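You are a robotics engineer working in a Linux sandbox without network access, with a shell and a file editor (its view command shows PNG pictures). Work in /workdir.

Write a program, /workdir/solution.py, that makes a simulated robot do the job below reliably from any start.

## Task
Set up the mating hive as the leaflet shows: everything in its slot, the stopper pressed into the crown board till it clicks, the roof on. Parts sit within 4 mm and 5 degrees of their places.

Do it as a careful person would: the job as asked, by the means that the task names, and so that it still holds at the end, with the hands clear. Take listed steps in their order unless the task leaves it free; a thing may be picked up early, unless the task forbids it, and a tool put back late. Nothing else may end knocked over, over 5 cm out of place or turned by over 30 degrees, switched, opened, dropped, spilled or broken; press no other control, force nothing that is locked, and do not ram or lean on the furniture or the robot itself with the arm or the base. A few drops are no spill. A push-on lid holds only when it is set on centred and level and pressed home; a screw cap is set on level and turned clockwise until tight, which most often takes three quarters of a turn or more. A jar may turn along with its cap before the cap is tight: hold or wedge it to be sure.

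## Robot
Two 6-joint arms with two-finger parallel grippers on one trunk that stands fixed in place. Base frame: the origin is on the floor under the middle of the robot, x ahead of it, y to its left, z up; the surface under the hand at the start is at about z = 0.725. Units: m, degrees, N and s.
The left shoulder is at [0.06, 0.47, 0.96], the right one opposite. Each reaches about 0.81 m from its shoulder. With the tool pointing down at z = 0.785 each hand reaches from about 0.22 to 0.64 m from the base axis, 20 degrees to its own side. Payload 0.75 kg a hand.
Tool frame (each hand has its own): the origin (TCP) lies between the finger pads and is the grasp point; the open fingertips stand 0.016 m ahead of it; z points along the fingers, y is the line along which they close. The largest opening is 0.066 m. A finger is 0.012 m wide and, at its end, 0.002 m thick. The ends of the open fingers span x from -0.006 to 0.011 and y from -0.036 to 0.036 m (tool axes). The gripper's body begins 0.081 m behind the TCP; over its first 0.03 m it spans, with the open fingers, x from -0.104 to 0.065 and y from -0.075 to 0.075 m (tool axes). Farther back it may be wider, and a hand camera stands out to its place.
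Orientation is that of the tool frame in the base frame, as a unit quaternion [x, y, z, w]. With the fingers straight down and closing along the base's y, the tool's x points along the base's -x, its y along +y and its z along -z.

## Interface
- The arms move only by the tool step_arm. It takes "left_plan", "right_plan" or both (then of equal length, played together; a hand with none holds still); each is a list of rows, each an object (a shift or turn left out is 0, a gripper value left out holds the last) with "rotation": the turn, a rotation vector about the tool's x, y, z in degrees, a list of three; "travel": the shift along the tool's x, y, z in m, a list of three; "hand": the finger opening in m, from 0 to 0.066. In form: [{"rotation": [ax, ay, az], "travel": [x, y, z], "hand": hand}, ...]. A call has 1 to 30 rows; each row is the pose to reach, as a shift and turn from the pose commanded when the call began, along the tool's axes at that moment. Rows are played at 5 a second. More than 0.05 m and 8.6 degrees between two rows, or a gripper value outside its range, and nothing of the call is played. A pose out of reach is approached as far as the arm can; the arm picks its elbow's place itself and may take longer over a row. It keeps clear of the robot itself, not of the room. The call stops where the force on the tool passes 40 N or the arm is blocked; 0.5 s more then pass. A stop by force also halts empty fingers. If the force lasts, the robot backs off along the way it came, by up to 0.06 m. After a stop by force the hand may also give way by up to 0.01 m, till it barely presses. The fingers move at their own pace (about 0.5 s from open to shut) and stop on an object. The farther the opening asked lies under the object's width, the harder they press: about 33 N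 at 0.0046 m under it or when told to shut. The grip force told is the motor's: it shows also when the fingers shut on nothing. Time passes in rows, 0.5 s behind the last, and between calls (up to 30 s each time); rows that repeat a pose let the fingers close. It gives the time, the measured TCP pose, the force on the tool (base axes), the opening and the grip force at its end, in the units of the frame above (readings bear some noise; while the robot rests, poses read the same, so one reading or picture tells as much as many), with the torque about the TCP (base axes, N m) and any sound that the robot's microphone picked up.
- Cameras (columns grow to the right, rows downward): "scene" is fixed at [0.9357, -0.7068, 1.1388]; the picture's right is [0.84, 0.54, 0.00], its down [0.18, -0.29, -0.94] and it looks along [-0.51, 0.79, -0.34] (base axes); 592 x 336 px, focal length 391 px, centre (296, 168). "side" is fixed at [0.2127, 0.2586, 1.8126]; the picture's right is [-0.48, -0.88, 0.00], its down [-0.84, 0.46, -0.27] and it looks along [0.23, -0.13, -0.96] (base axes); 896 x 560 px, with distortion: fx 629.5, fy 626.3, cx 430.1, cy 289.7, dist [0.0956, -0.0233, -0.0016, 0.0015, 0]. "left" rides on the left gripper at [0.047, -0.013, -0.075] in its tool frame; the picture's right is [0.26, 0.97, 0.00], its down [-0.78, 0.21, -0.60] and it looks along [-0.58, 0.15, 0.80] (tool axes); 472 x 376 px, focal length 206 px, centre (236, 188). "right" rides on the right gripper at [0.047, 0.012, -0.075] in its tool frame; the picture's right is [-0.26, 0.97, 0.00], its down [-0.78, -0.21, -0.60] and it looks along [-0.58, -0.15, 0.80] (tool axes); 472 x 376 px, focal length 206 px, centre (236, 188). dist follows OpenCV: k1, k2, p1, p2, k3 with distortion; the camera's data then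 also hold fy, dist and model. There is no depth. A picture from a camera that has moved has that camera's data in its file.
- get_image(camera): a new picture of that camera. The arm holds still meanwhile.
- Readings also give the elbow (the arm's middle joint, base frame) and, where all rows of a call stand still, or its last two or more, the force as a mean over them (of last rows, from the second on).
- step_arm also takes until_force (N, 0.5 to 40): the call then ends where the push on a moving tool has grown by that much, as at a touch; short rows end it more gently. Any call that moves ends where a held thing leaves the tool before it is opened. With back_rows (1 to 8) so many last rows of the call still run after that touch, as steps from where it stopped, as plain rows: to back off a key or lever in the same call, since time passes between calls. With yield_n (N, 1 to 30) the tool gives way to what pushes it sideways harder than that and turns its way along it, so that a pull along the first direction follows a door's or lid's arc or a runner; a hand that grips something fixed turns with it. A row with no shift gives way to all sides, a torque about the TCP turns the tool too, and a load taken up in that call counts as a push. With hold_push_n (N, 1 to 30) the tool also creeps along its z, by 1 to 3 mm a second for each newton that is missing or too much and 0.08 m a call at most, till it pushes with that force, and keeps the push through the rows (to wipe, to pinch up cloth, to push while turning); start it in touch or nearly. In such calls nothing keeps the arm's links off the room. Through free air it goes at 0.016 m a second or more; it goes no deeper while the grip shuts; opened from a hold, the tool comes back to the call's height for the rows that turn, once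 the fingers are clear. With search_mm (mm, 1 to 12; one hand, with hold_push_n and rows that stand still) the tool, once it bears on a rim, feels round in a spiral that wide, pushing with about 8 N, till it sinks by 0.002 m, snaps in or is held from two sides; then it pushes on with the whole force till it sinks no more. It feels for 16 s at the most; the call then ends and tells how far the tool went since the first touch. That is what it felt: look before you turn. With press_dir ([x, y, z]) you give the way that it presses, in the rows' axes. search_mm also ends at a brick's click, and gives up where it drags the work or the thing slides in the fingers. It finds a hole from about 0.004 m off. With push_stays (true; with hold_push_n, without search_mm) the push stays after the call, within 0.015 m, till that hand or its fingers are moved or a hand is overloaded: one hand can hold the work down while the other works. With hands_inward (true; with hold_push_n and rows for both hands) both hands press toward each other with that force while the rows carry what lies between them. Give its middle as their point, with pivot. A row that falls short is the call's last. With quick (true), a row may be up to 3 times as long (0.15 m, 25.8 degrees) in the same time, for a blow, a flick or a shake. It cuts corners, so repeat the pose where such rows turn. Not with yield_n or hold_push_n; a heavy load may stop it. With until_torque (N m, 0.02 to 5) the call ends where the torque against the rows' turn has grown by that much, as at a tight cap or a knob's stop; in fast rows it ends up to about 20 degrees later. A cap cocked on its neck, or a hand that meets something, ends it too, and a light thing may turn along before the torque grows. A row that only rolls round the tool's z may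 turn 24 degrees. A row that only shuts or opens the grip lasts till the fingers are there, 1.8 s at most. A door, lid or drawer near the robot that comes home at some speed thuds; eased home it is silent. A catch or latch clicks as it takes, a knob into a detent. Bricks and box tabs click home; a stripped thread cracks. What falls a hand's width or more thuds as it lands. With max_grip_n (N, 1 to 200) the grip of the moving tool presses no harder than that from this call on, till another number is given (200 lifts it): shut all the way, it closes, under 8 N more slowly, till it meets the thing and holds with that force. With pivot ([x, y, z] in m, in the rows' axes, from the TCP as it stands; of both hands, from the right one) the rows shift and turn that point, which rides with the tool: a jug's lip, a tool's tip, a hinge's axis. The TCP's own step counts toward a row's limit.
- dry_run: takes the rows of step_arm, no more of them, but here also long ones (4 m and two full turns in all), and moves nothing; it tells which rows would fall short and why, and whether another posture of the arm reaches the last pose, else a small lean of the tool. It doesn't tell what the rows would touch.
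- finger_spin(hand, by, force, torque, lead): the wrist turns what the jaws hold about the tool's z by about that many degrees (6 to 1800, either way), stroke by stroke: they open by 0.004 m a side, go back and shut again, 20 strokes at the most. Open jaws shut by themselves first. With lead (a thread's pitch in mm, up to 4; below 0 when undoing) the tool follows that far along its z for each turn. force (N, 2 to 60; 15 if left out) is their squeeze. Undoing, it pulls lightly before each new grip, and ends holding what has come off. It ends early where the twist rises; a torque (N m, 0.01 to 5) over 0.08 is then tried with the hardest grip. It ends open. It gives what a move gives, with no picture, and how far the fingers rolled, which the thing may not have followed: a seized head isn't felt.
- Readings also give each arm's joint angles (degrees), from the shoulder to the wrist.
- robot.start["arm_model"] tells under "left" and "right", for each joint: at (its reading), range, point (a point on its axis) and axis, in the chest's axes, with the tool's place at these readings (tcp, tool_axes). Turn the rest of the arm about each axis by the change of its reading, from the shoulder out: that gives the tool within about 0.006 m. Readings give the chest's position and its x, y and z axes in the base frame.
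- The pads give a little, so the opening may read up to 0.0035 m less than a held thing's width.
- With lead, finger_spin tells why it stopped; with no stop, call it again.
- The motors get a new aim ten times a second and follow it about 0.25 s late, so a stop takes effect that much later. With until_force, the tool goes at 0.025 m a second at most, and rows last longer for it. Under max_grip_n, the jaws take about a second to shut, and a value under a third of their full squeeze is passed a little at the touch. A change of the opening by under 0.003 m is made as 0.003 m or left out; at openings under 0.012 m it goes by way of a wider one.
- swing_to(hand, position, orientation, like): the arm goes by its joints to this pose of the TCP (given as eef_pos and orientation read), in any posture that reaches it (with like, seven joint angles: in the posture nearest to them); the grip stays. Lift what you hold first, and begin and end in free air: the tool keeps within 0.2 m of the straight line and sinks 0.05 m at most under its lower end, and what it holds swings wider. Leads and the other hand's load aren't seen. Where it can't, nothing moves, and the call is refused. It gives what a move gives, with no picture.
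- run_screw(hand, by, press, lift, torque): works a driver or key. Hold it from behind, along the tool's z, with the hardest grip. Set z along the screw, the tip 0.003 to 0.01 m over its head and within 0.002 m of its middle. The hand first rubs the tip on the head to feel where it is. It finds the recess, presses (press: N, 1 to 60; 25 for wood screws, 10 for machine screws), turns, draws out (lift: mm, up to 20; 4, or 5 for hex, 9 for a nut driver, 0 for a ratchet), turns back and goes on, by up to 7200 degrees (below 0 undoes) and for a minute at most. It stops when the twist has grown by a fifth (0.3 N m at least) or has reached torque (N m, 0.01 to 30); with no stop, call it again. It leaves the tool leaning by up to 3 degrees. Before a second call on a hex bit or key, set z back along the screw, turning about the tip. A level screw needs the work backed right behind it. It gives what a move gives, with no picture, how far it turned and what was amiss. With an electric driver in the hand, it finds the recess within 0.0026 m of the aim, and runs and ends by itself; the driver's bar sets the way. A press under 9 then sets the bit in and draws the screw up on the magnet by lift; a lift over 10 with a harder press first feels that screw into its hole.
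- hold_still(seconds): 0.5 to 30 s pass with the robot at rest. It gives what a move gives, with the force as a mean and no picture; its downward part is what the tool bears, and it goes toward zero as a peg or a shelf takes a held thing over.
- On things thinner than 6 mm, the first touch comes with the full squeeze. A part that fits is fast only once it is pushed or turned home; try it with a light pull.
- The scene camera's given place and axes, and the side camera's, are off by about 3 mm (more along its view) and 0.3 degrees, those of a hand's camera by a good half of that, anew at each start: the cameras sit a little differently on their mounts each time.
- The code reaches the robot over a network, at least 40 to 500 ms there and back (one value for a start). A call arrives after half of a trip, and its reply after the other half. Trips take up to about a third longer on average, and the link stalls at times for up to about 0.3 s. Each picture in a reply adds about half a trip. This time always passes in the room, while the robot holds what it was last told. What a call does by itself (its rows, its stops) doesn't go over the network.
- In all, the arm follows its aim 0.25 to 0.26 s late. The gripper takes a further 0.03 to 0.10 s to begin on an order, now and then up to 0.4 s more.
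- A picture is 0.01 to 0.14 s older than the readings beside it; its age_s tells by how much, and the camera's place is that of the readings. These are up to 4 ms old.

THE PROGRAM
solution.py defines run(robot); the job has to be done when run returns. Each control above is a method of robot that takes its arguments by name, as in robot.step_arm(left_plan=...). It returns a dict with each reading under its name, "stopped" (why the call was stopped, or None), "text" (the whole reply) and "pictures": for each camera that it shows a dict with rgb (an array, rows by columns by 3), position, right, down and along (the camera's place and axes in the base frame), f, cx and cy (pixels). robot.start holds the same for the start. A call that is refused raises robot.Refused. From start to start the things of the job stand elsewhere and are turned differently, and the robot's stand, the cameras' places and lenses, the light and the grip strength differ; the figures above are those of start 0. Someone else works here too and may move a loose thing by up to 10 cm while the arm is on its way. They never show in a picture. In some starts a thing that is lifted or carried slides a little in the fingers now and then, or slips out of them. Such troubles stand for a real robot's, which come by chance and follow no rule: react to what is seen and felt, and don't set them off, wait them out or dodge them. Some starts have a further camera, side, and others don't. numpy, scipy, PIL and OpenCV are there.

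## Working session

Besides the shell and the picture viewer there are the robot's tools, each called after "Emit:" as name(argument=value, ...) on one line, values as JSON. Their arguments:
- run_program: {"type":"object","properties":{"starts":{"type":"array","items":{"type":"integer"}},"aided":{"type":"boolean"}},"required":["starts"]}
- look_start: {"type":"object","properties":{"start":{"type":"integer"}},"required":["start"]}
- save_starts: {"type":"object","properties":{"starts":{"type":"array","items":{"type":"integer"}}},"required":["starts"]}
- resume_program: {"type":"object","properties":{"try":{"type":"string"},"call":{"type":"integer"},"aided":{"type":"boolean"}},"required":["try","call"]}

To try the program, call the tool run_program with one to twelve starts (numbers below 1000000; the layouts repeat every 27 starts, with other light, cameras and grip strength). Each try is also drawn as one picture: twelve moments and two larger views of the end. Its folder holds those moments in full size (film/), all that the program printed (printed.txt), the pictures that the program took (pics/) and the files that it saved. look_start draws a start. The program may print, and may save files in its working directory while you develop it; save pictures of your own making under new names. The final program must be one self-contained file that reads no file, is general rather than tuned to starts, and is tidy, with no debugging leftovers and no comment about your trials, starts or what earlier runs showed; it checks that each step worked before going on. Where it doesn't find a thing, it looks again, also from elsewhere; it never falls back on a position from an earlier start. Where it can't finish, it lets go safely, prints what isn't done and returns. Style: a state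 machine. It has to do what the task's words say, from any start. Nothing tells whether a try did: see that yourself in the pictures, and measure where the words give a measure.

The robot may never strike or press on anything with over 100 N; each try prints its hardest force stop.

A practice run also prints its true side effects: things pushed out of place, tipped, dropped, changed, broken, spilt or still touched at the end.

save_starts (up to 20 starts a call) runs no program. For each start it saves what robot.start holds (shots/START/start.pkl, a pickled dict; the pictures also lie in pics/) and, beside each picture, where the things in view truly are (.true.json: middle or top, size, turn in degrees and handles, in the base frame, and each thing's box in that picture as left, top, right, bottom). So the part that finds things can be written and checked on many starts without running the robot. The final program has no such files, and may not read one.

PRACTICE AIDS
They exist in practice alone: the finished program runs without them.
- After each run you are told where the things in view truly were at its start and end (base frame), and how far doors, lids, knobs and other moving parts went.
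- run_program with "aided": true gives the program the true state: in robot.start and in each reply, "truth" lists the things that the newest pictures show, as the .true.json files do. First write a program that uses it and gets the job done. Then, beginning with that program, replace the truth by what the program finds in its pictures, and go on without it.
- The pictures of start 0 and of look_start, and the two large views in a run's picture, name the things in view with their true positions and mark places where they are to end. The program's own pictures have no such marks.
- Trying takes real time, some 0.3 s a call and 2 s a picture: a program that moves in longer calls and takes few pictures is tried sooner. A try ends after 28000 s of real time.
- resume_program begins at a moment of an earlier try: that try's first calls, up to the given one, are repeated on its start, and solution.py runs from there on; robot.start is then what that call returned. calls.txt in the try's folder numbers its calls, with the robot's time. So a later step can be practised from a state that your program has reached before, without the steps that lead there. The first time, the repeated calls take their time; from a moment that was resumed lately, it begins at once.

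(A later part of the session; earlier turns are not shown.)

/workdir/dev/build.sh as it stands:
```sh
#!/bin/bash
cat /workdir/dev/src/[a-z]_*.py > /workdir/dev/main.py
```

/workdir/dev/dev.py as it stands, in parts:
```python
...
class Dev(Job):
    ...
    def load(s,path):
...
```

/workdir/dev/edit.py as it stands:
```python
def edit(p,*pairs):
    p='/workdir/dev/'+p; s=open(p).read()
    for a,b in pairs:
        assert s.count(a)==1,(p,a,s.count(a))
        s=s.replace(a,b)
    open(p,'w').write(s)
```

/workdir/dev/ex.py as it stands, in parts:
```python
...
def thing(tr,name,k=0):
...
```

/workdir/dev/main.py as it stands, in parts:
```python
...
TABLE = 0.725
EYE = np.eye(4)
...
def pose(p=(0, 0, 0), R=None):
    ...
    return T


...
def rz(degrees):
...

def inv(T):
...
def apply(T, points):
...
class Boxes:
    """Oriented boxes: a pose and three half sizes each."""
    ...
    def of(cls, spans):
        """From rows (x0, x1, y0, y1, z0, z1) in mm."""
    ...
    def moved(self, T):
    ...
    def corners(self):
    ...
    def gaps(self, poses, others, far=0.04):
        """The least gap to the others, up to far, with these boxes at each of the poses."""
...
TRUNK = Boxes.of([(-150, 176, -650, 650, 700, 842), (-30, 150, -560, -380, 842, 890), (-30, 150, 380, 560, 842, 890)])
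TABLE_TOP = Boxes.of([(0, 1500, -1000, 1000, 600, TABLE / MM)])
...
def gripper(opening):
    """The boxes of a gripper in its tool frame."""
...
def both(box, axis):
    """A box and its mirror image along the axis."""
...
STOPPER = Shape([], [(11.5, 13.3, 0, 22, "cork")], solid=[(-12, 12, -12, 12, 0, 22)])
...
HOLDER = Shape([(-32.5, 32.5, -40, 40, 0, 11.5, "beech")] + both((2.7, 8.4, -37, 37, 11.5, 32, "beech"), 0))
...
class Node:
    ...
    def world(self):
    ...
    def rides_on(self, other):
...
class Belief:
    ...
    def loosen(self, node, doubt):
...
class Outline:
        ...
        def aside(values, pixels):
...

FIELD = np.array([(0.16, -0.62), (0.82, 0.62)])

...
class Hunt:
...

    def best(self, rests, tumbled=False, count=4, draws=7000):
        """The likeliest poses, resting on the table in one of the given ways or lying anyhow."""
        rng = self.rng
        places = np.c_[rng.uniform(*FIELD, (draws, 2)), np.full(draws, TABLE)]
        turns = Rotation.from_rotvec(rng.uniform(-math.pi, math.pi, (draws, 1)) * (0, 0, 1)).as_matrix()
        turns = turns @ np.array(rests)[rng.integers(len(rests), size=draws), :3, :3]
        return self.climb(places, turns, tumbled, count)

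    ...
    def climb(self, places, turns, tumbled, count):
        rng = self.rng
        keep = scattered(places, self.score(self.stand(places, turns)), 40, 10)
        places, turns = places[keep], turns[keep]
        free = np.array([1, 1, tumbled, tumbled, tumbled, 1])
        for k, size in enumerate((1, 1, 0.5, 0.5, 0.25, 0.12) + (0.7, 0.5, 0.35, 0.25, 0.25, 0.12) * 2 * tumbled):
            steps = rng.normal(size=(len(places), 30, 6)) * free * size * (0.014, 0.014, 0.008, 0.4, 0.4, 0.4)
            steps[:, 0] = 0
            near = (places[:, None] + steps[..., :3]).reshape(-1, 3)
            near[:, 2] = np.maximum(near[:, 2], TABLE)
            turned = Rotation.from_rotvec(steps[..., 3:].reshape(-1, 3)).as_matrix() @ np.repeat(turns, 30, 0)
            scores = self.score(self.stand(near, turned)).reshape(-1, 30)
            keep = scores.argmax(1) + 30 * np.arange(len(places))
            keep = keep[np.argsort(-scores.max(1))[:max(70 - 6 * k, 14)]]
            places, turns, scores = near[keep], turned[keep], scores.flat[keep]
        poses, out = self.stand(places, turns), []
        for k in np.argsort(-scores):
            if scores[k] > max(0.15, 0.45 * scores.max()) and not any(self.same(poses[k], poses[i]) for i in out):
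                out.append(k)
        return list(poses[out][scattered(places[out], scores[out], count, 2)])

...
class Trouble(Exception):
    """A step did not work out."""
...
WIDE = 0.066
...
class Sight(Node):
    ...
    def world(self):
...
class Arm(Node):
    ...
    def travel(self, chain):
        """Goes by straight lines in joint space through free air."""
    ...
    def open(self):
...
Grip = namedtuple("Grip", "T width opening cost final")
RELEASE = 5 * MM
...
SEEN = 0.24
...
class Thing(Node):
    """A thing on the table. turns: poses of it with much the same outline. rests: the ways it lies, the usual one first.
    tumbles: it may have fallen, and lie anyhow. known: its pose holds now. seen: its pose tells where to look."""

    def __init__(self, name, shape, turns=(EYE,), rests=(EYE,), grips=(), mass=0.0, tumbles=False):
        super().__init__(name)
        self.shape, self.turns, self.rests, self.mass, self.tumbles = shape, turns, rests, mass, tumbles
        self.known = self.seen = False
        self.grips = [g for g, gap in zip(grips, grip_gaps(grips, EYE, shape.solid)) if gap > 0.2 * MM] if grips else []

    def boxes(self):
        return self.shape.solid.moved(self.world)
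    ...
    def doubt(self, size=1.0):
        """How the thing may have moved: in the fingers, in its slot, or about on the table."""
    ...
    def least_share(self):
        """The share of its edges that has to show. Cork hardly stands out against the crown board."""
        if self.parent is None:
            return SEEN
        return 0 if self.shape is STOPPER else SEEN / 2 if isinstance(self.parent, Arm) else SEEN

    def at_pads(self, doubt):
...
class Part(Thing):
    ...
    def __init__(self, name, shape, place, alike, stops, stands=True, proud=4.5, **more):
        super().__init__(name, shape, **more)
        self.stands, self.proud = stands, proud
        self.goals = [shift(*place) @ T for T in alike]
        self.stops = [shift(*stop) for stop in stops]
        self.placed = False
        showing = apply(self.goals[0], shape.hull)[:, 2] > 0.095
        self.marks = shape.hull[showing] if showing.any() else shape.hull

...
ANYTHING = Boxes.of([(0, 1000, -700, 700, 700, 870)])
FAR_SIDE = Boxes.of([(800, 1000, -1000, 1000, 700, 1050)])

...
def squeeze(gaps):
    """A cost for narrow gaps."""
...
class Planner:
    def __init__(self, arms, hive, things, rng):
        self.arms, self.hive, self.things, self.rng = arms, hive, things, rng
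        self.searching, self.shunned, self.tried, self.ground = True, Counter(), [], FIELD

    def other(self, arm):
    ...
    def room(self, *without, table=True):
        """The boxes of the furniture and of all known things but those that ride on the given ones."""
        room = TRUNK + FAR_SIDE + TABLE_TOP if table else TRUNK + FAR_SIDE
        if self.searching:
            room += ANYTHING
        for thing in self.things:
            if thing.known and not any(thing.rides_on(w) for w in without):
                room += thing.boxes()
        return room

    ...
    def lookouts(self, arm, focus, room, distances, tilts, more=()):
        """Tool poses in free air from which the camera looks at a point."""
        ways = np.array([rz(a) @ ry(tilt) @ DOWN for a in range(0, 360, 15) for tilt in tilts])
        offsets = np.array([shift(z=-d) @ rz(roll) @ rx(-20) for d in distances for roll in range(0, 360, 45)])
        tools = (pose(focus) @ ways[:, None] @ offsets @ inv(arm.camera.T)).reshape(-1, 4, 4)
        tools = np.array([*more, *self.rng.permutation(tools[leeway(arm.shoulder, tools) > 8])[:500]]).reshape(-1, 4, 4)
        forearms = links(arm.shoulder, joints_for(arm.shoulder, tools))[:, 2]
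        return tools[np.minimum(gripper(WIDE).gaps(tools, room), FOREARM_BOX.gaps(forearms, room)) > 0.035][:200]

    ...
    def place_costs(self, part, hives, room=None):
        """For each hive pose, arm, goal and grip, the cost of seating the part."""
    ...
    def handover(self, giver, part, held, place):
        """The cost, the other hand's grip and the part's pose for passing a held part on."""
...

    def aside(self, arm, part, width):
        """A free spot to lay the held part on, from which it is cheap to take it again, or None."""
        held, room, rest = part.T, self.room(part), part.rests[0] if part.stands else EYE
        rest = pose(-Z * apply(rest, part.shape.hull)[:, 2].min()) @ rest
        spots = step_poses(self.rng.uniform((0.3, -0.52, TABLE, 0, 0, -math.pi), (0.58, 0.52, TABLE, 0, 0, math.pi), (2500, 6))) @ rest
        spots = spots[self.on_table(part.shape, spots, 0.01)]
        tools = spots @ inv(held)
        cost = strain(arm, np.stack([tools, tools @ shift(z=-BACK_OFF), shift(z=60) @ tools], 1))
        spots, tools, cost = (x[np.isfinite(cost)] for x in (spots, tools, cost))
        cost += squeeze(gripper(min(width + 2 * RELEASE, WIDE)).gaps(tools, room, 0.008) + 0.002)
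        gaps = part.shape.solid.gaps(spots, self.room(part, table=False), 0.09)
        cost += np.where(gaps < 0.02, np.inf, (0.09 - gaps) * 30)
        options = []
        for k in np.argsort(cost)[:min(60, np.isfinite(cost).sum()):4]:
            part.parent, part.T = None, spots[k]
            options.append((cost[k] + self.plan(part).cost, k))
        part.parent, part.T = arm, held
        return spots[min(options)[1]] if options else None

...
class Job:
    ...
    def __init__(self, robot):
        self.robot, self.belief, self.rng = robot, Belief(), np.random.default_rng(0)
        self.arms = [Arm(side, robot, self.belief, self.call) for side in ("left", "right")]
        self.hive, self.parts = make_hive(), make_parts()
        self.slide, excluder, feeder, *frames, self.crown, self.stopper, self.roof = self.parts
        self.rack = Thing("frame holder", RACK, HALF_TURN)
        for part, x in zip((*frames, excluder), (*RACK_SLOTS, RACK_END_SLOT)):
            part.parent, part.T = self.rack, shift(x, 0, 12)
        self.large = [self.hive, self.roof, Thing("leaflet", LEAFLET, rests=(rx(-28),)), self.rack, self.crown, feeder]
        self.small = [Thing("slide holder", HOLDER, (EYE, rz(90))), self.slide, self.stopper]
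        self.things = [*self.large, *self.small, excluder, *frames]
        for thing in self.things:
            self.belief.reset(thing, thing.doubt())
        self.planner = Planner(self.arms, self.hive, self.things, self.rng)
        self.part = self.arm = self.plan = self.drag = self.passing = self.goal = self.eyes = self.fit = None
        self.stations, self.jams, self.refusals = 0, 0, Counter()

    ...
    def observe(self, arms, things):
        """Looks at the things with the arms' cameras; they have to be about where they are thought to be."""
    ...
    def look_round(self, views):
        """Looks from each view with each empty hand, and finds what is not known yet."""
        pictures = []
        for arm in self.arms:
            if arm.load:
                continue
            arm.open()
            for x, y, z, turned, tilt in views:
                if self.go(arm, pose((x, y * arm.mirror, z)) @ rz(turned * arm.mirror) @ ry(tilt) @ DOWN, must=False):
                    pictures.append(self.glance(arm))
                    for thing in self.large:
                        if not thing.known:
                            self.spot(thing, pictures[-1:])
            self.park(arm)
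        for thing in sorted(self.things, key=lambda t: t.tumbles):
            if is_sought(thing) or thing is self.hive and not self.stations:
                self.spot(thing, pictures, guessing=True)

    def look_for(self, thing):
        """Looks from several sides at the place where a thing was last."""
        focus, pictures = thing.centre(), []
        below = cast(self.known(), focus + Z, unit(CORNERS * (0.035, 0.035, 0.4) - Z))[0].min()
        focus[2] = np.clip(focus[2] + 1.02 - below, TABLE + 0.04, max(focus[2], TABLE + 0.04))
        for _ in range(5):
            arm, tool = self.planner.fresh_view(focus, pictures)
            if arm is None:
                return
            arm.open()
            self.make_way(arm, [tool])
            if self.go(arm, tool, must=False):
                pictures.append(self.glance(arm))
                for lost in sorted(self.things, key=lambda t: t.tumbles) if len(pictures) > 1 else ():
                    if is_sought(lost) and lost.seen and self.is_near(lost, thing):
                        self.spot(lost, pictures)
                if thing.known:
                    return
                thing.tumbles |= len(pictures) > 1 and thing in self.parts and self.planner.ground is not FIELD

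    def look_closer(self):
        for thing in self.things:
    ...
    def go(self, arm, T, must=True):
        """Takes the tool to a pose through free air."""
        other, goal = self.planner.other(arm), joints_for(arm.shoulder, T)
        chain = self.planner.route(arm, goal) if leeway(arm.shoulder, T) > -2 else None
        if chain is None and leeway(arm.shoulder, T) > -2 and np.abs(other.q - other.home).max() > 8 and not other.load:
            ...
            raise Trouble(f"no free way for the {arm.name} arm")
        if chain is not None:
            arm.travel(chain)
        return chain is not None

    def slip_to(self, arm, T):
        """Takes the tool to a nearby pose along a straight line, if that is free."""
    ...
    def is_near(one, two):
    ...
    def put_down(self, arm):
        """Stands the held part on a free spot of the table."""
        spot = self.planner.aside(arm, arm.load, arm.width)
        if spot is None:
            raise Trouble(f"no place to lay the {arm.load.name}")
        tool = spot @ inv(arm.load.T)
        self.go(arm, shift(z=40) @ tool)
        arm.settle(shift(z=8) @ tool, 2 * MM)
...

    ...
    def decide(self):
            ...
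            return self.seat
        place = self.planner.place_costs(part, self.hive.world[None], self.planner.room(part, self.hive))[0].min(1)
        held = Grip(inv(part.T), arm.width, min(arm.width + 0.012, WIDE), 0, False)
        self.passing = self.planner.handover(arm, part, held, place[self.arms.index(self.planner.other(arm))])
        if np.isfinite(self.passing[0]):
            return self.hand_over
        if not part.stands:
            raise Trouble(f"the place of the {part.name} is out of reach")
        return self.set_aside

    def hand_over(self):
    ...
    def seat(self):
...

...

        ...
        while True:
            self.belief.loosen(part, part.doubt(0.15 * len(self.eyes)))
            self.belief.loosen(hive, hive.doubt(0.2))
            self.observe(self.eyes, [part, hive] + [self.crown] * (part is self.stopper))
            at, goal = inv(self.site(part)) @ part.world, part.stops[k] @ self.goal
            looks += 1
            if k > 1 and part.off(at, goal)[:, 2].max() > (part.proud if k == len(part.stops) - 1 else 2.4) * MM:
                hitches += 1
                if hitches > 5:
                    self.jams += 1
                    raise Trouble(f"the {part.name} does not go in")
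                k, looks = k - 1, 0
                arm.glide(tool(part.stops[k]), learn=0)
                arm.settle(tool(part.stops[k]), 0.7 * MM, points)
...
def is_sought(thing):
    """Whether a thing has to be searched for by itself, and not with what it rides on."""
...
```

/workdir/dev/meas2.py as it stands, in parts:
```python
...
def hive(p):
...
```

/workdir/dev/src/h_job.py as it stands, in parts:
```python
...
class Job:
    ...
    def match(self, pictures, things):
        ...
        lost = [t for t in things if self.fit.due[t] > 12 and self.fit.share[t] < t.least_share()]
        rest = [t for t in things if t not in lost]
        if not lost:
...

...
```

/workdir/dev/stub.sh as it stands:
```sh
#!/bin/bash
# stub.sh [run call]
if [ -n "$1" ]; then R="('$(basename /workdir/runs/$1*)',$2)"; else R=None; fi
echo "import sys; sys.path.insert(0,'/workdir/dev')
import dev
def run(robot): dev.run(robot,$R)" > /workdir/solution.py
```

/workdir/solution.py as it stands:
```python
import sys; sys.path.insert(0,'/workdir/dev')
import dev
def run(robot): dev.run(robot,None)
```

```bash
cd /workdir/dev; cp -r src src_bak_0850; cat > e1.py <<'E'
from edit import edit
edit('src/d_search.py',
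 ("FIELD = np.array([(0.16, -0.62), (0.82, 0.62)])","FIELD = np.array([(0.16, -0.58), (0.72, 0.58)])"),
 ("""    def best(self, rests, tumbled=False, count=4, draws=7000):""","""    def field(self):
        \"\"\"Where the body's middle may be; that of a large one also somewhat beyond the arms' reach.\"\"\"
        return FIELD + [(0, 0), (np.ptp(self.hull, axis=0).max() / 6, 0)]

    def best(self, rests, tumbled=False, count=4, draws=7000):"""),
 ("rng.uniform(*FIELD, (draws, 2))","rng.uniform(*self.field(), (draws, 2))"),
 ("            near[:, 2] = np.maximum(near[:, 2], TABLE)\n","            near = np.clip(near, *np.c_[self.field(), (TABLE, np.inf)])\n"))
edit('src/f_parts.py',
 ("""    tumbles: it may have fallen, and lie anyhow. known: its pose holds now. seen: its pose tells where to look.\"\"\"""",
  """    tumbles: it may have fallen, and lie anyhow. known: its pose holds now. seen: its pose tells where to look.
    placed: it stays where it is, whether it shows or not.\"\"\""""),
 ("        self.known = self.seen = False\n","        self.known = self.seen = self.placed = False\n"),
 ("""        if self.parent is None:
            return SEEN
        return 0 if self.shape is STOPPER else SEEN / 2 if isinstance(self.parent, Arm) else SEEN
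""","""        if self.placed or self.parent and self.shape is STOPPER:
            return 0
        return SEEN / 2 if isinstance(self.parent, Arm) else SEEN
"""),
 ("        self.placed = False\n",""))
edit('src/g_plan.py',
 ("FAR_SIDE = Boxes.of([(800, 1000, -1000, 1000, 700, 1050)])",
  "BOUNDS = Boxes.of([(800, 1000, -1000, 1000, 700, 1050), *both((740, 1000, 360, 1000, 700, 1060), 1),\n                   *both((-300, 1000, 670, 1000, 0, 2000), 1)])"),
 ("self.searching, self.shunned, self.tried, self.ground = True, Counter(), [], FIELD","self.searching, self.shunned, self.tried, self.blocked, self.ground = True, Counter(), [], [], FIELD"),
 ("room = TRUNK + FAR_SIDE + TABLE_TOP if table else TRUNK + FAR_SIDE","room = TRUNK + BOUNDS + TABLE_TOP if table else TRUNK + BOUNDS"),
 ("""        tools = np.array([*more, *self.rng""","""        for place in self.blocked:
            tools = tools[np.linalg.norm(tools[:, :3, 3] - place, axis=1) > 0.12]
        tools = np.array([*more, *self.rng"""),
 ("""    def aside(self, arm, part, width):
        \"\"\"A free spot to lay the held part on, from which it is cheap to take it again, or None.\"\"\"
        held, room, rest = part.T, self.room(part), part.rests[0] if part.stands else EYE
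        rest = pose(-Z * apply(rest, part.shape.hull)[:, 2].min()) @ rest
""","""    def aside(self, arm, part, rest):
        \"\"\"A free spot to lay the held part on, a given way up, from which it is cheap to take it again, or None.\"\"\"
        held, room, hand = part.T, self.room(part), gripper(min(arm.width + 2 * RELEASE, WIDE))
        foot, tips = apply(rest, part.shape.hull)[:, 2].min(), hand.moved(rest @ inv(held)).corners()[..., 2].min()
        rest = pose(-Z * np.clip(tips, foot - 0.012, foot)) @ rest
"""),
 ("cost += squeeze(gripper(min(width + 2 * RELEASE, WIDE)).gaps(tools, room, 0.008) + 0.002)","cost += squeeze(hand.gaps(tools, room, 0.008) + 0.002)"))
edit('src/h_job.py',
 ("""        self.small = [Thing("slide holder", HOLDER, (EYE, rz(90))), self.slide, self.stopper]
        self.things = [*self.large, *self.small, excluder, *frames]
""","""        self.holder = Thing("slide holder", HOLDER, (EYE, rz(90)))
        self.things = [*self.large, self.holder, self.slide, self.stopper, excluder, *frames]
"""),
 ("self.spot(thing, pictures, guessing=True)","self.spot(thing, pictures, guessing=thing is not self.holder)"),
 ("""            if arm is None:
                return
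            arm.open()""","""            if arm is None:
                break
            arm.open()"""),
 ("""                for lost in sorted(self.things, key=lambda t: t.tumbles) if len(pictures) > 1 else ():
                    if is_sought(lost) and lost.seen and self.is_near(lost, thing):
""","""                for lost in (*sorted(self.things, key=lambda t: t.tumbles), self.holder) if len(pictures) > 1 else ():
                    if is_sought(lost) and (self.is_near(lost, thing) or not lost.seen):
"""),
 ("""and self.planner.ground is not FIELD
""","""and self.planner.ground is not FIELD
        thing.known = thing.placed = thing.placed or thing not in (self.hive, *self.parts)
"""),
 ("""        if chain is not None:
            arm.travel(chain)
        return chain is not None""","""        if chain is not None:
            self.planner.blocked.append(T[:3, 3])
            arm.travel(chain)
            self.planner.blocked.pop()
        return chain is not None"""),
 ("""        \"\"\"Stands the held part on a free spot of the table.\"\"\"
        spot = self.planner.aside(arm, arm.load, arm.width)
        if spot is None:
            raise Trouble(f"no place to lay the {arm.load.name}")
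        tool = spot @ inv(arm.load.T)
""","""        \"\"\"Stands the held part on a free spot of the table or, failing that, lays it there as it hangs.\"\"\"
        part = arm.load
        spot = self.planner.aside(arm, part, part.rests[0])
        if spot is None:
            spot = self.planner.aside(arm, part, pose(R=part.world[:3, :3]))
        if spot is None:
            raise Trouble(f"no place to lay the {part.name}")
        tool = spot @ inv(part.T)
"""),
 ("""        place = self.planner.place_costs(part, self.hive.world[None], self.planner.room(part, self.hive))[0].min(1)
        held = Grip(inv(part.T), arm.width, min(arm.width + 0.012, WIDE), 0, False)
        self.passing = self.planner.handover(arm, part, held, place[self.arms.index(self.planner.other(arm))])
        if np.isfinite(self.passing[0]):
            return self.hand_over
        if not part.stands:
            raise Trouble(f"the place of the {part.name} is out of reach")
        return self.set_aside
""","""        arm.load_grip = Grip(inv(part.T), arm.width, min(arm.width + 0.012, WIDE), np.inf, True)
        part.grips.append(arm.load_grip)
        place = self.planner.place_costs(part, self.hive.world[None], self.planner.room(part, self.hive))[0].min(1)
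        mine, theirs = place if arm is self.arms[0] else place[::-1]
        there_and_back = np.where([g.final or part.stands for g in part.grips], np.inf, mine.min())
        for costs in (theirs, there_and_back):
            self.passing = self.planner.handover(arm, part, arm.load_grip, costs)
            if np.isfinite(self.passing[0]):
                return self.hand_over
        if not part.stands:
            raise Trouble(f"the place of the {part.name} is out of reach")
        return self.set_aside
"""),
 ("""            self.belief.loosen(part, part.doubt(0.15 * len(self.eyes)))
            self.belief.loosen(hive, hive.doubt(0.2))
            self.observe(self.eyes, [part, hive] + [self.crown] * (part is self.stopper))
""","""            self.belief.loosen(hive, hive.doubt(0.2))
            if part is self.stopper and k:
                self.observe(self.eyes, [hive, self.crown])
            else:
                self.belief.loosen(part, part.doubt(0.15 * len(self.eyes)))
                self.observe(self.eyes, [part, hive] + [self.crown] * (part is self.stopper))
"""),
 ("""                k, looks = k - 1, 0
""","""                k, looks = 0 if part is self.stopper else k - 1, 0
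                self.belief.loosen(part, part.doubt(0.5))
"""))
E
python3 e1.py && ./build.sh; grep -n "self.small\|job.small\|FAR_SIDE" *.py src/*.py | grep -v "^main.py\|^e1" | head
```

```text
(no output)
```

```bash
cd /workdir/dev; python3 - <<'E'
from edit import edit
edit('src/h_job.py',("rest = [t for t in things if t not in lost]","rest = [t for t in things if not any(t.rides_on(other) for other in lost)]"))
E
./build.sh; python3 lint.py; ./stub.sh 044_start13 478; cat /workdir/solution.py; head -c 600 /workdir/runs/044_start13/calls.txt; sed -n 476,480p /workdir/runs/044_start13/calls.txt | cut -c1-100
```

```text
unused finger_section z
unused gripper opening
unused gripper x0
unused gripper x1
unused gripper outer
unused gripper inner
unused finger_hulls opening
unused finger_hulls s
unused finger_hulls z
unused finger_hulls y0
unused finger_hulls y1
unused cast lo
unused cast hi
unused pinches point
unused pinches width
unused pinches slack
unused pinches tilts
unused pinches cost
unused pinches final
unused pinches toward
unused grip_gaps leaving
unused __init__ place
unused turns_about shape
unused make_slide middle
unused make_frames grips
unused lookouts tilts
unused viewpoint points
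unused viewpoint along
unused pick_costs way
unused pick_costs arm
unused place_costs way
unused place_costs cost
unused goal_for room
unused drag poses
unused family thing
unused note a
unused rise inward
unused rise slope
long lines 1 lines 2359
import sys; sys.path.insert(0,'/workdir/dev')
import dev
def run(robot): dev.run(robot,('044_start13',478))
1 1.4 s swing_to
2 4.5 s step_arm
3 4.8 s get_image
4 13.5 s step_arm
5 13.9 s get_image
6 20.7 s step_arm
7 20.9 s get_image
8 27.0 s step_arm
9 27.2 s get_image
10 32.3 s step_arm
11 32.5 s get_image
12 38.9 s step_arm
13 39.9 s swing_to
14 42.4 s step_arm
15 42.6 s get_image
16 51.0 s step_arm
17 51.2 s get_image
18 58.8 s step_arm
19 59.0 s get_image
20 65.5 s step_arm
21 65.7 s get_image
22 72.0 s step_arm
23 72.2 s get_image
24 78.7 s step_arm
25 107.7 s step_arm
26 107.9 s get_image
27 113.7 s step_arm
28 113.9 s get_image
29 121.1 s step_arm
30 121.3 s get_image
31 127.9 s step_arm
32 476 1148.5 s step_arm
477 1148.7 s get_image
478 1149.0 s get_image
479 1156.4 s step_arm
480 1162.5 s step_arm
```

Emit:
resume_program(try="044_start13", call=478, aided=true)

```text
start 13: the program ran to its end; ended at 1564 s after 217 calls; force stops 0; side effects: none; picture: runs/045_start13/film.png
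truly, at the start (base frame, m): mating hive middle [0.356, 0.075, 0.784], turned -93.0 degrees; fondant feeder middle [0.403, -0.394, 0.773], turned -62.0 degrees; comb frame middle [0.47, -0.102, 0.781], turned -90.0 degrees; comb frame middle [0.47, -0.146, 0.781], turned -90.0 degrees; comb frame middle [0.47, -0.19, 0.781], turned -90.0 degrees; comb frame middle [0.469, -0.234, 0.781], turned -90.0 degrees; queen excluder middle [0.469, -0.274, 0.786], turned -90.0 degrees; entrance slide middle [0.264, -0.214, 0.73], turned 179.0 degrees; crown board middle [0.511, 0.344, 0.736], turned 85.0 degrees; hive roof middle [0.308, 0.407, 0.758], turned 75.0 degrees; stopper middle [0.572, -0.131, 0.736], turned 23.0 degrees; frame holder middle [0.47, -0.185, 0.738], turned -90.0 degrees; slide holder middle [0.22, -0.167, 0.741], turned 0.0 degrees; leaflet middle [0.726, -0.016, 0.858], turned -92.0 degrees
truly, at the end (base frame, m): mating hive middle [0.343, 0.007, 0.784], turned -166.0 degrees; fondant feeder middle [0.268, -0.022, 0.785], turned 14.0 degrees; comb frame middle [0.36, 0.001, 0.793], turned 14.0 degrees; comb frame middle [0.326, -0.008, 0.793], turned -167.0 degrees; comb frame middle [0.394, 0.009, 0.793], turned 14.0 degrees; comb frame middle [0.427, 0.017, 0.793], turned 14.0 degrees; queen excluder middle [0.301, -0.015, 0.786], turned -166.0 degrees; entrance slide middle [0.365, 0.082, 0.765], turned -166.0 degrees; crown board middle [0.346, -0.002, 0.848], turned -166.0 degrees; hive roof middle [0.346, -0.003, 0.862], turned -167.0 degrees; stopper middle [0.346, -0.002, 0.848], turned 18.0 degrees; frame holder middle [0.47, -0.185, 0.738], turned -90.0 degrees; slide holder middle [0.22, -0.166, 0.741], turned 1.0 degrees
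Trouble: the right arm cannot reach there x1; The hive is set up x1 |  695  1564s END placed ['slide', 'exclud', 'feeder', 'fr1', 'fr2', 'fr3', 'fr4', 'board', 'stoppe', 'roof'] real 216s
```

```bash
cd /workdir/dev; cut -c1-190 /workdir/runs/045_start13/log.txt | grep -v "lower True\|   width" | head -70; ./stub.sh
```

```text
 478     0s ALL hive[0. 4. 0.] y+1 t0/0 roof[-3.  1. -0.] y+0 t0/0 holder[3. 4. 0.] y+0 t0/0 board[-2.  5.  0.] y+0 t0/0 feeder[0. 4. 1.] y+1 t0/0 holder[2. 2. 0.] y+1 t0/0 slide[-0.  4. -0.
Taking the comb frame 4
 478     0s take right comb frame 4 tilt 20 q [  35.   26.  104.  -18.   35. -131.] w 18.0
 481  1162s match r holder 0.61/360 stoppe 0.56/47 fr4 0.55/129  0.4s holder[3. 4. 0.] y+0 t0/0 stoppe[3. 5. 0.] y+57 t0/0
 484  1167s match r fr4 0.52/136 holder 0.58/364  0.3s fr4[4. 6. 1.] y+0 t1/0 holder[3. 4. 0.] y+0 t0/0
 493  1182s match r fr4 0.47/96  0.1s fr4[4. 4. 1.] y+0 t1/1
 499  1202s match rl fr4 0.43/165 hive 0.51/680 | off [  1.6 -12.2 108.2] [-6.6 -0.6 -0.3]  0.9s fr4[1. 5. 1.] y+1 t7/7 hive[1. 4. 0.] y+1 t0/0
Trouble: the right arm cannot reach there
 502  1208s match r fr4 0.38/84  0.1s fr4[ 1.  5. -0.] y+1 t7/7
Passing it to the other hand
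 503  1214s take left comb frame 4 tilt 44 q [ -50.   23.   72.  -12.   43. -126.] w 18.0
 506  1218s match lr fr4 0.41/167  0.2s fr4[2. 6. 2.] y+1 t26/25
 510  1223s match lr fr4 0.35/201  0.2s fr4[1. 5. 2.] y+1 t26/25
 518  1237s match l fr4 0.31/134  0.2s fr4[3. 5. 1.] y+1 t26/26
Passing it to the other hand
 519  1239s take right comb frame 4 tilt 37 q [ 47.  12.  82.   4.  50. 130.] w 18.0
 522  1241s match rl fr4 0.34/215  0.2s fr4[1. 6. 2.] y+1 t26/25
 526  1246s match rl fr4 0.27/277  0.3s fr4[1. 5. 1.] y+1 t26/25
 533  1259s match r fr4 0.37/85  0.2s fr4[1. 5. 1.] y+1 t26/26
 537  1270s match rl fr4 0.58/165 hive 0.59/822 | off [  0.6  -2.1 113. ] [-0.3  0.   0.1]  0.7s fr4[ 1.  5. -0.] y+1 t0/0 hive[1. 4. 0.] y+1 t0/0
 546  1284s match rl fr4 0.47/159 hive 0.61/753 | off [-0.2 -0.9 20.8] [-0.3  0.1  0. ]  0.8s fr4[ 1.  6. -0.] y+1 t0/0 hive[1. 4. 0.] y+1 t0/0
 552  1292s match rl fr4 0.52/143 hive 0.62/734 | off [-1.1 -0.1 12.5] [0.  0.6 0.2]  0.7s fr4[ 2.  6. -0.] y+1 t1/0 hive[1. 5. 0.] y+1 t0/0
 556  1297s match rl fr4 0.50/129 hive 0.62/711 | off [0.2 0.3 6. ] [-0.3  0.1 -0.5]  0.7s fr4[3. 7. 0.] y+1 t0/1 hive[2. 5. 0.] y+1 t0/0
 563  1306s match rl fr4 0.52/125 hive 0.62/697 | off [-0.5 -0.6  0.9] [ 0.1 -0.1  0.2]  0.8s fr4[ 2.  6. -0.] y+1 t0/1 hive[2. 5. 0.] y+1 t0/0
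 570  1316s match rl fr4 0.48/205 hive 0.61/1183 | off [-0.9 -0.1  0.9] [0.1 1.3 0.1]  0.8s fr4[ 2.  6. -0.] y+1 t1/0 hive[1. 4. 0.] y+0 t0/0
Taking the crown board
 570  1316s take left crown board tilt 0 q [ -21.   42.   88.    0.   50. -106.] w 17.0
 572  1322s match l roof 0.51/119 board 0.55/252  0.3s roof[-4.  2. -0.] y+0 t0/0 board[-4.  5.  0.] y+1 t0/0
 575  1327s match l board 0.54/224  0.1s board[-3.  5.  0.] y+1 t0/0
 581  1337s match l board 0.52/173  0.2s board[-4.  6. -0.] y+1 t0/0
 586  1356s match lr board 0.48/333 hive 0.53/190 | off [-1.5 -0.3 31.4] [-0.5  3.1 -0. ]  0.8s board[-1.  4. -0.] y+0 t3/3 hive[-1.  4.  0.] y+0 t0/0
 594  1368s match lr board 0.45/292 hive 0.56/233 | off [0.3 0.9 9.2] [ 0.4  0.1 -0.1]  0.7s board[-1.  4. -0.] y+1 t0/0 hive[-1.  5.  0.] y+0 t0/0
 600  1375s match lr board 0.42/218 hive 0.54/275 | off [-0.4  0.7  1.1] [0.  0.1 0. ]  0.6s board[-1.  5.  1.] y+0 t0/0 hive[-1.  5.  0.] y+0 t0/0
 607  1386s match lr board 0.46/252 hive 0.52/409 | off [-0.5  0.2 -0.3] [-0.6 -0.2  0. ]  0.9s board[-1.  5.  0.] y+0 t1/0 hive[-1.  4.  0.] y+0 t0/0
Taking the stopper
 607  1386s take right stopper tilt 15 q [  38.   64.   44.  -13.   62. -127.] w 26.0
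 612  1407s match r leafle 0.73/104 holder 0.52/319 stoppe 0.41/34  0.5s holder[3. 4. 0.] y+0 t0/0
 615  1412s match r stoppe 0.36/36  0.1s stoppe[2. 6. 0.] y+57 t0/0
 623  1426s match r stoppe 0.54/20  0.1s stoppe[ 2.  6. -2.] y+57 t1/1
 627  1436s match rl stoppe 0.21/13 hive 0.54/363 board 0.51/177 | off [-0.6 -2.2 36.1] [-0.2  0.2 -0.3]  0.8s stoppe[ 1.  4. -2.] y+57 t0/2 hive[-0.  5.  0.] y+0 t0/0
 632  1443s match rl hive 0.53/349 board 0.51/154  0.7s hive[-0.  5.  0.] y+0 t0/0 board[ 0.  5. -0.] y+0 t1/0
 635  1447s match rl hive 0.51/325 board 0.52/149  0.7s hive[0. 5. 0.] y+0 t0/0 board[1. 5. 0.] y+0 t1/0
   [638] heard: snap
 647  1466s match rl stoppe 0.51/22 hive 0.52/458 board 0.53/258 | off [-1.  -0.4 -0.6] [-0.2 -0.3 -0.3]  0.9s stoppe[ 1.  5. -1.] y+56 t0/0 hive[-0.  6.  0.] y+0 t0/0
Taking the hive roof
 647  1466s take left hive roof tilt 0 q [-13.   8. 142.   0.  30. -89.] w 20.0
 649  1471s match l roof 0.71/260  0.2s roof[-3.  3. -0.] y+0 t0/0
 652  1476s match l roof 0.69/177  0.2s roof[-4.  3. -0.] y+0 t0/0
 662  1494s match l roof 0.58/120  0.1s roof[-4.  2. -0.] y+0 t0/0
 667  1511s match lr roof 0.60/302 hive 0.42/137 | off [ 0.8 -0.8 43.8] [-0.6 -0.5 -0.1]  0.6s roof[-1.  3. -2.] y+1 t1/0 hive[-1.  5.  0.] y+0 t0/0
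 677  1526s match lr roof 0.68/316 hive 0.69/61 | off [ 0.   0.8 21. ] [ 0.3  0.  -0. ]  0.6s roof[-1.  4. -1.] y-0 t0/1 hive[-1.  5.  0.] y+0 t0/0
 684  1536s match lr roof 0.67/305 hive 0.70/54 | off [-0.   0.5  1.2] [ 0.  0. -0.]  0.5s roof[-1.  4. -1.] y+1 t0/1 hive[-1.  5.  0.] y-0 t0/0
 691  1546s match lr roof 0.68/426 hive 0.68/53 | off [ 0.4 -0.4 -0.8] [-0.4 -0.1 -0. ]  0.7s roof[-2.  4. -1.] y+1 t0/0 hive[-1.  5.  0.] y-0 t0/0
The hive is set up
 695  1564s END placed ['slide', 'exclud', 'feeder', 'fr1', 'fr2', 'fr3', 'fr4', 'board', 'stoppe', 'roof'] real 216s
```

Emit:
run_program(starts=[14,15,19,20,21,22], aided=true)

```text
start 14: the program ran to its end; ended at 1053 s after 536 calls; force stops 0; side effects: none; picture: runs/046_start14/film.png
truly, at the start (base frame, m): mating hive middle [0.471, -0.036, 0.784], turned -88.0 degrees; fondant feeder middle [0.311, -0.113, 0.773], turned 150.0 degrees; comb frame middle [0.559, -0.246, 0.781], turned -92.0 degrees; comb frame middle [0.558, -0.29, 0.781], turned -92.0 degrees; comb frame middle [0.557, -0.334, 0.781], turned -92.0 degrees; comb frame middle [0.556, -0.378, 0.781], turned -92.0 degrees; queen excluder middle [0.555, -0.418, 0.786], turned -92.0 degrees; entrance slide middle [0.302, -0.327, 0.746], turned -32.0 degrees; crown board middle [0.646, 0.278, 0.736], turned 60.0 degrees; hive roof middle [0.358, 0.273, 0.758], turned -84.0 degrees; stopper middle [0.401, -0.425, 0.736], turned 124.0 degrees; slide holder middle [0.29, -0.28, 0.741], turned 33.0 degrees; frame holder middle [0.557, -0.329, 0.738], turned -92.0 degrees
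truly, at the end (base frame, m): mating hive middle [0.418, -0.028, 0.784], turned -77.0 degrees; fondant feeder middle [0.446, -0.103, 0.785], turned -77.0 degrees; comb frame middle [0.426, -0.011, 0.793], turned -77.0 degrees; comb frame middle [0.434, -0.046, 0.793], turned -77.0 degrees; comb frame middle [0.419, 0.024, 0.793], turned -77.0 degrees; comb frame middle [0.411, 0.057, 0.793], turned -77.0 degrees; queen excluder middle [0.439, -0.071, 0.786], turned 103.0 degrees; entrance slide middle [0.344, -0.004, 0.765], turned -77.0 degrees; crown board middle [0.429, -0.026, 0.848], turned -77.0 degrees; hive roof middle [0.43, -0.026, 0.862], turned 103.0 degrees; stopper middle [0.429, -0.026, 0.85], turned -32.0 degrees; slide holder middle [0.29, -0.28, 0.741], turned 33.0 degrees; frame holder middle [0.557, -0.329, 0.738], turned -92.0 degrees
The hive is set up x1 |  536  1053s END placed ['slide', 'exclud', 'feeder', 'fr1', 'fr2', 'fr3', 'fr4', 'board', 'stoppe', 'roof'] real 715s

start 15: the program ran to its end; ended at 1162 s after 577 calls; force stops 0; side effects: none; picture: runs/046_start15/film.png
truly, at the start (base frame, m): mating hive middle [0.462, 0.028, 0.784], turned 178.0 degrees; fondant feeder middle [0.358, -0.14, 0.773], turned -39.0 degrees; comb frame middle [0.502, -0.155, 0.781], turned -81.0 degrees; comb frame middle [0.509, -0.198, 0.781], turned -81.0 degrees; comb frame middle [0.516, -0.242, 0.781], turned -81.0 degrees; comb frame middle [0.522, -0.285, 0.781], turned -81.0 degrees; queen excluder middle [0.529, -0.325, 0.786], turned -81.0 degrees; entrance slide middle [0.31, -0.453, 0.73], turned 10.0 degrees; crown board middle [0.558, 0.292, 0.736], turned -105.0 degrees; hive roof middle [0.343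, 0.313, 0.758], turned -104.0 degrees; stopper middle [0.532, -0.384, 0.736], turned 77.0 degrees; slide holder middle [0.36, -0.3, 0.741], turned 0.0 degrees; frame holder middle [0.515, -0.237, 0.738], turned -81.0 degrees; leaflet middle [0.754, -0.106, 0.858], turned -84.0 degrees
truly, at the end (base frame, m): mating hive middle [0.366, 0.014, 0.784], turned 175.0 degrees; fondant feeder middle [0.286, 0.009, 0.785], turned 175.0 degrees; comb frame middle [0.38, 0.001, 0.793], turned -5.0 degrees; comb frame middle [0.345, 0.005, 0.793], turned 175.0 degrees; comb frame middle [0.415, 0.0, 0.793], turned 175.0 degrees; comb frame middle [0.45, -0.003, 0.793], turned -5.0 degrees; queen excluder middle [0.32, 0.006, 0.786], turned 175.0 degrees; entrance slide middle [0.412, 0.078, 0.765], turned 175.0 degrees; crown board middle [0.365, 0.004, 0.848], turned -5.0 degrees; hive roof middle [0.364, 0.004, 0.862], turned 175.0 degrees; stopper middle [0.365, 0.004, 0.848], turned 97.0 degrees; slide holder middle [0.36, -0.3, 0.741], turned 0.0 degrees; frame holder middle [0.515, -0.237, 0.738], turned -81.0 degrees
The hive is set up x1 |  577  1162s END placed ['slide', 'exclud', 'feeder', 'fr1', 'fr2', 'fr3', 'fr4', 'board', 'stoppe', 'roof'] real 742s

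start 19: the program ran to its end; ended at 1071 s after 522 calls; force stops 0; side effects: none; picture: runs/046_start19/film.png
truly, at the start (base frame, m): mating hive middle [0.389, 0.005, 0.784], turned -13.0 degrees; fondant feeder middle [0.337, -0.197, 0.773], turned -84.0 degrees; comb frame middle [0.504, -0.181, 0.781], turned -93.0 degrees; comb frame middle [0.502, -0.225, 0.781], turned -93.0 degrees; comb frame middle [0.5, -0.269, 0.781], turned -93.0 degrees; comb frame middle [0.498, -0.313, 0.781], turned -93.0 degrees; queen excluder middle [0.496, -0.353, 0.786], turned -93.0 degrees; entrance slide middle [0.514, -0.42, 0.73], turned 157.0 degrees; crown board middle [0.464, 0.268, 0.736], turned -92.0 degrees; hive roof middle [0.294, 0.303, 0.758], turned -97.0 degrees; stopper middle [0.327, -0.472, 0.736], turned -54.0 degrees; slide holder middle [0.31, -0.3, 0.741], turned 0.0 degrees; frame holder middle [0.5, -0.265, 0.738], turned -93.0 degrees
truly, at the end (base frame, m): mating hive middle [0.359, -0.016, 0.784], turned -52.0 degrees; fondant feeder middle [0.416, -0.071, 0.785], turned 128.0 degrees; comb frame middle [0.357, 0.003, 0.793], turned 128.0 degrees; comb frame middle [0.379, -0.025, 0.793], turned 128.0 degrees; comb frame middle [0.337, 0.03, 0.793], turned 128.0 degrees; comb frame middle [0.315, 0.058, 0.793], turned 128.0 degrees; queen excluder middle [0.396, -0.045, 0.786], turned 129.0 degrees; entrance slide middle [0.282, -0.027, 0.765], turned -52.0 degrees; crown board middle [0.368, -0.008, 0.848], turned 128.0 degrees; hive roof middle [0.367, -0.009, 0.862], turned 128.0 degrees; stopper middle [0.368, -0.008, 0.848], turned -71.0 degrees; slide holder middle [0.31, -0.3, 0.741], turned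 0.0 degrees; frame holder middle [0.5, -0.265, 0.738], turned -93.0 degrees
Trouble: the left arm was stopped: stopped in row 5 (left hand): the h x1; The hive is set up x1 |  522  1071s END placed ['slide', 'exclud', 'feeder', 'fr1', 'fr2', 'fr3', 'fr4', 'board', 'stoppe', 'roof'] real 720s

start 20: the program ran to its end; ended at 1351 s after 717 calls; force stops 4, the hardest at 54 N; side effects: none; picture: runs/046_start20/film.png
truly, at the start (base frame, m): mating hive middle [0.401, 0.111, 0.784], turned -88.0 degrees; fondant feeder middle [0.28, -0.083, 0.773], turned 108.0 degrees; comb frame middle [0.481, -0.134, 0.781], turned -92.0 degrees; comb frame middle [0.479, -0.178, 0.781], turned -92.0 degrees; comb frame middle [0.478, -0.222, 0.781], turned -92.0 degrees; comb frame middle [0.476, -0.266, 0.781], turned -92.0 degrees; queen excluder middle [0.474, -0.306, 0.786], turned -92.0 degrees; entrance slide middle [0.266, -0.303, 0.73], turned 43.0 degrees; crown board middle [0.559, 0.479, 0.736], turned 5.0 degrees; hive roof middle [0.316, 0.405, 0.758], turned -90.0 degrees; stopper middle [0.393, -0.431, 0.736], turned 89.0 degrees; slide holder middle [0.31, -0.2, 0.741], turned 0.0 degrees; frame holder middle [0.478, -0.218, 0.738], turned -92.0 degrees; leaflet middle [0.73, 0.069, 0.858], turned -77.0 degrees
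truly, at the end (base frame, m): mating hive middle [0.332, 0.038, 0.784], turned -34.0 degrees; fondant feeder middle [0.405, 0.001, 0.785], turned 146.0 degrees; comb frame middle [0.327, 0.056, 0.793], turned -35.0 degrees; comb frame middle [0.355, 0.035, 0.793], turned 145.0 degrees; comb frame middle [0.298, 0.075, 0.793], turned 146.0 degrees; comb frame middle [0.27, 0.095, 0.793], turned 146.0 degrees; queen excluder middle [0.376, 0.02, 0.786], turned -34.0 degrees; entrance slide middle [0.261, 0.005, 0.765], turned -34.0 degrees; crown board middle [0.338, 0.048, 0.848], turned 146.0 degrees; hive roof middle [0.326, 0.416, 0.758], turned -92.0 degrees; stopper middle [0.338, 0.048, 0.848], turned -70.0 degrees; slide holder middle [0.31, -0.2, 0.741], turned 0.0 degrees; frame holder middle [0.478, -0.218, 0.738], turned -92.0 degrees
Trouble: the fingers met something on their way to the hive roof x5; Trouble: not where it was: hive roof x2; Trouble: the left arm was stopped: stopped in row 4 (left hand): the f x1; Trouble: the left arm was stopped: stopped in row 3 (left hand): the f x1; Trouble: the left arm was stopped: stopped in row 6 (left hand): the f x1; Trouble: it found no way there; nothing moved x4; Not done: hive roof x1 |  713  1349s END placed ['slide', 'exclud', 'feeder', 'fr1', 'fr2', 'fr3', 'fr4', 'board', 'stoppe'] real 815s

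start 21: the program ran to its end; ended at 1071 s after 536 calls; force stops 0; side effects: none; picture: runs/046_start21/film.png
truly, at the start (base frame, m): mating hive middle [0.45, -0.002, 0.784], turned 57.0 degrees; fondant feeder middle [0.294, -0.208, 0.773], turned -99.0 degrees; comb frame middle [0.492, -0.232, 0.781], turned -109.0 degrees; comb frame middle [0.478, -0.274, 0.781], turned -109.0 degrees; comb frame middle [0.464, -0.316, 0.781], turned -109.0 degrees; comb frame middle [0.45, -0.357, 0.781], turned -109.0 degrees; queen excluder middle [0.437, -0.395, 0.786], turned -109.0 degrees; entrance slide middle [0.276, -0.117, 0.73], turned -103.0 degrees; crown board middle [0.555, 0.378, 0.736], turned -146.0 degrees; hive roof middle [0.312, 0.284, 0.758], turned -94.0 degrees; stopper middle [0.323, -0.387, 0.736], turned -96.0 degrees; slide holder middle [0.31, -0.3, 0.741], turned 0.0 degrees; frame holder middle [0.465, -0.311, 0.738], turned -109.0 degrees; leaflet middle [0.715, -0.076, 0.858], turned -85.0 degrees
truly, at the end (base frame, m): mating hive middle [0.357, 0.035, 0.784], turned 164.0 degrees; fondant feeder middle [0.278, 0.047, 0.785], turned 164.0 degrees; comb frame middle [0.369, 0.021, 0.793], turned 164.0 degrees; comb frame middle [0.335, 0.03, 0.793], turned 164.0 degrees; comb frame middle [0.403, 0.011, 0.793], turned -16.0 degrees; comb frame middle [0.435, 0.001, 0.793], turned 164.0 degrees; queen excluder middle [0.31, 0.037, 0.786], turned 164.0 degrees; entrance slide middle [0.415, 0.088, 0.765], turned 164.0 degrees; crown board middle [0.354, 0.026, 0.848], turned -16.0 degrees; hive roof middle [0.354, 0.024, 0.862], turned -16.0 degrees; stopper middle [0.354, 0.026, 0.848], turned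 110.0 degrees; slide holder middle [0.31, -0.3, 0.741], turned 0.0 degrees; frame holder middle [0.465, -0.311, 0.738], turned -109.0 degrees
Trouble: not where it was: frame holder x1; The hive is set up x1 |  536  1070s END placed ['slide', 'exclud', 'feeder', 'fr1', 'fr2', 'fr3', 'fr4', 'board', 'stoppe', 'roof'] real 754s

start 22: the program ran to its end; ended at 1122 s after 596 calls; force stops 0; side effects: none; picture: runs/046_start22/film.png
truly, at the start (base frame, m): mating hive middle [0.482, 0.089, 0.784], turned 36.0 degrees; fondant feeder middle [0.386, -0.111, 0.773], turned -98.0 degrees; comb frame middle [0.586, -0.097, 0.781], turned -94.0 degrees; comb frame middle [0.583, -0.141, 0.781], turned -94.0 degrees; comb frame middle [0.58, -0.185, 0.781], turned -94.0 degrees; comb frame middle [0.578, -0.229, 0.781], turned -94.0 degrees; queen excluder middle [0.575, -0.269, 0.786], turned -94.0 degrees; entrance slide middle [0.543, -0.348, 0.73], turned -59.0 degrees; crown board middle [0.62, 0.407, 0.736], turned -100.0 degrees; hive roof middle [0.415, 0.429, 0.758], turned -101.0 degrees; stopper middle [0.474, -0.384, 0.736], turned 26.0 degrees; slide holder middle [0.41, -0.2, 0.741], turned 0.0 degrees; frame holder middle [0.581, -0.18, 0.738], turned -94.0 degrees
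truly, at the end (base frame, m): mating hive middle [0.42, 0.041, 0.784], turned -177.0 degrees; fondant feeder middle [0.341, 0.027, 0.785], turned -177.0 degrees; comb frame middle [0.436, 0.032, 0.793], turned 3.0 degrees; comb frame middle [0.402, 0.03, 0.793], turned 3.0 degrees; comb frame middle [0.47, 0.032, 0.793], turned 3.0 degrees; comb frame middle [0.505, 0.035, 0.793], turned 3.0 degrees; queen excluder middle [0.375, 0.028, 0.786], turned 3.0 degrees; entrance slide middle [0.457, 0.11, 0.765], turned -177.0 degrees; crown board middle [0.421, 0.029, 0.848], turned 3.0 degrees; hive roof middle [0.421, 0.03, 0.862], turned -177.0 degrees; stopper middle [0.421, 0.029, 0.848], turned -146.0 degrees; slide holder middle [0.41, -0.2, 0.741], turned 0.0 degrees
Trouble: the right arm was stopped: stopped in row 5 (right hand): the x1; The hive is set up x1 |  596  1122s END placed ['slide', 'exclud', 'feeder', 'fr1', 'fr2', 'fr3', 'fr4', 'board', 'stoppe', 'roof'] real 759s
```

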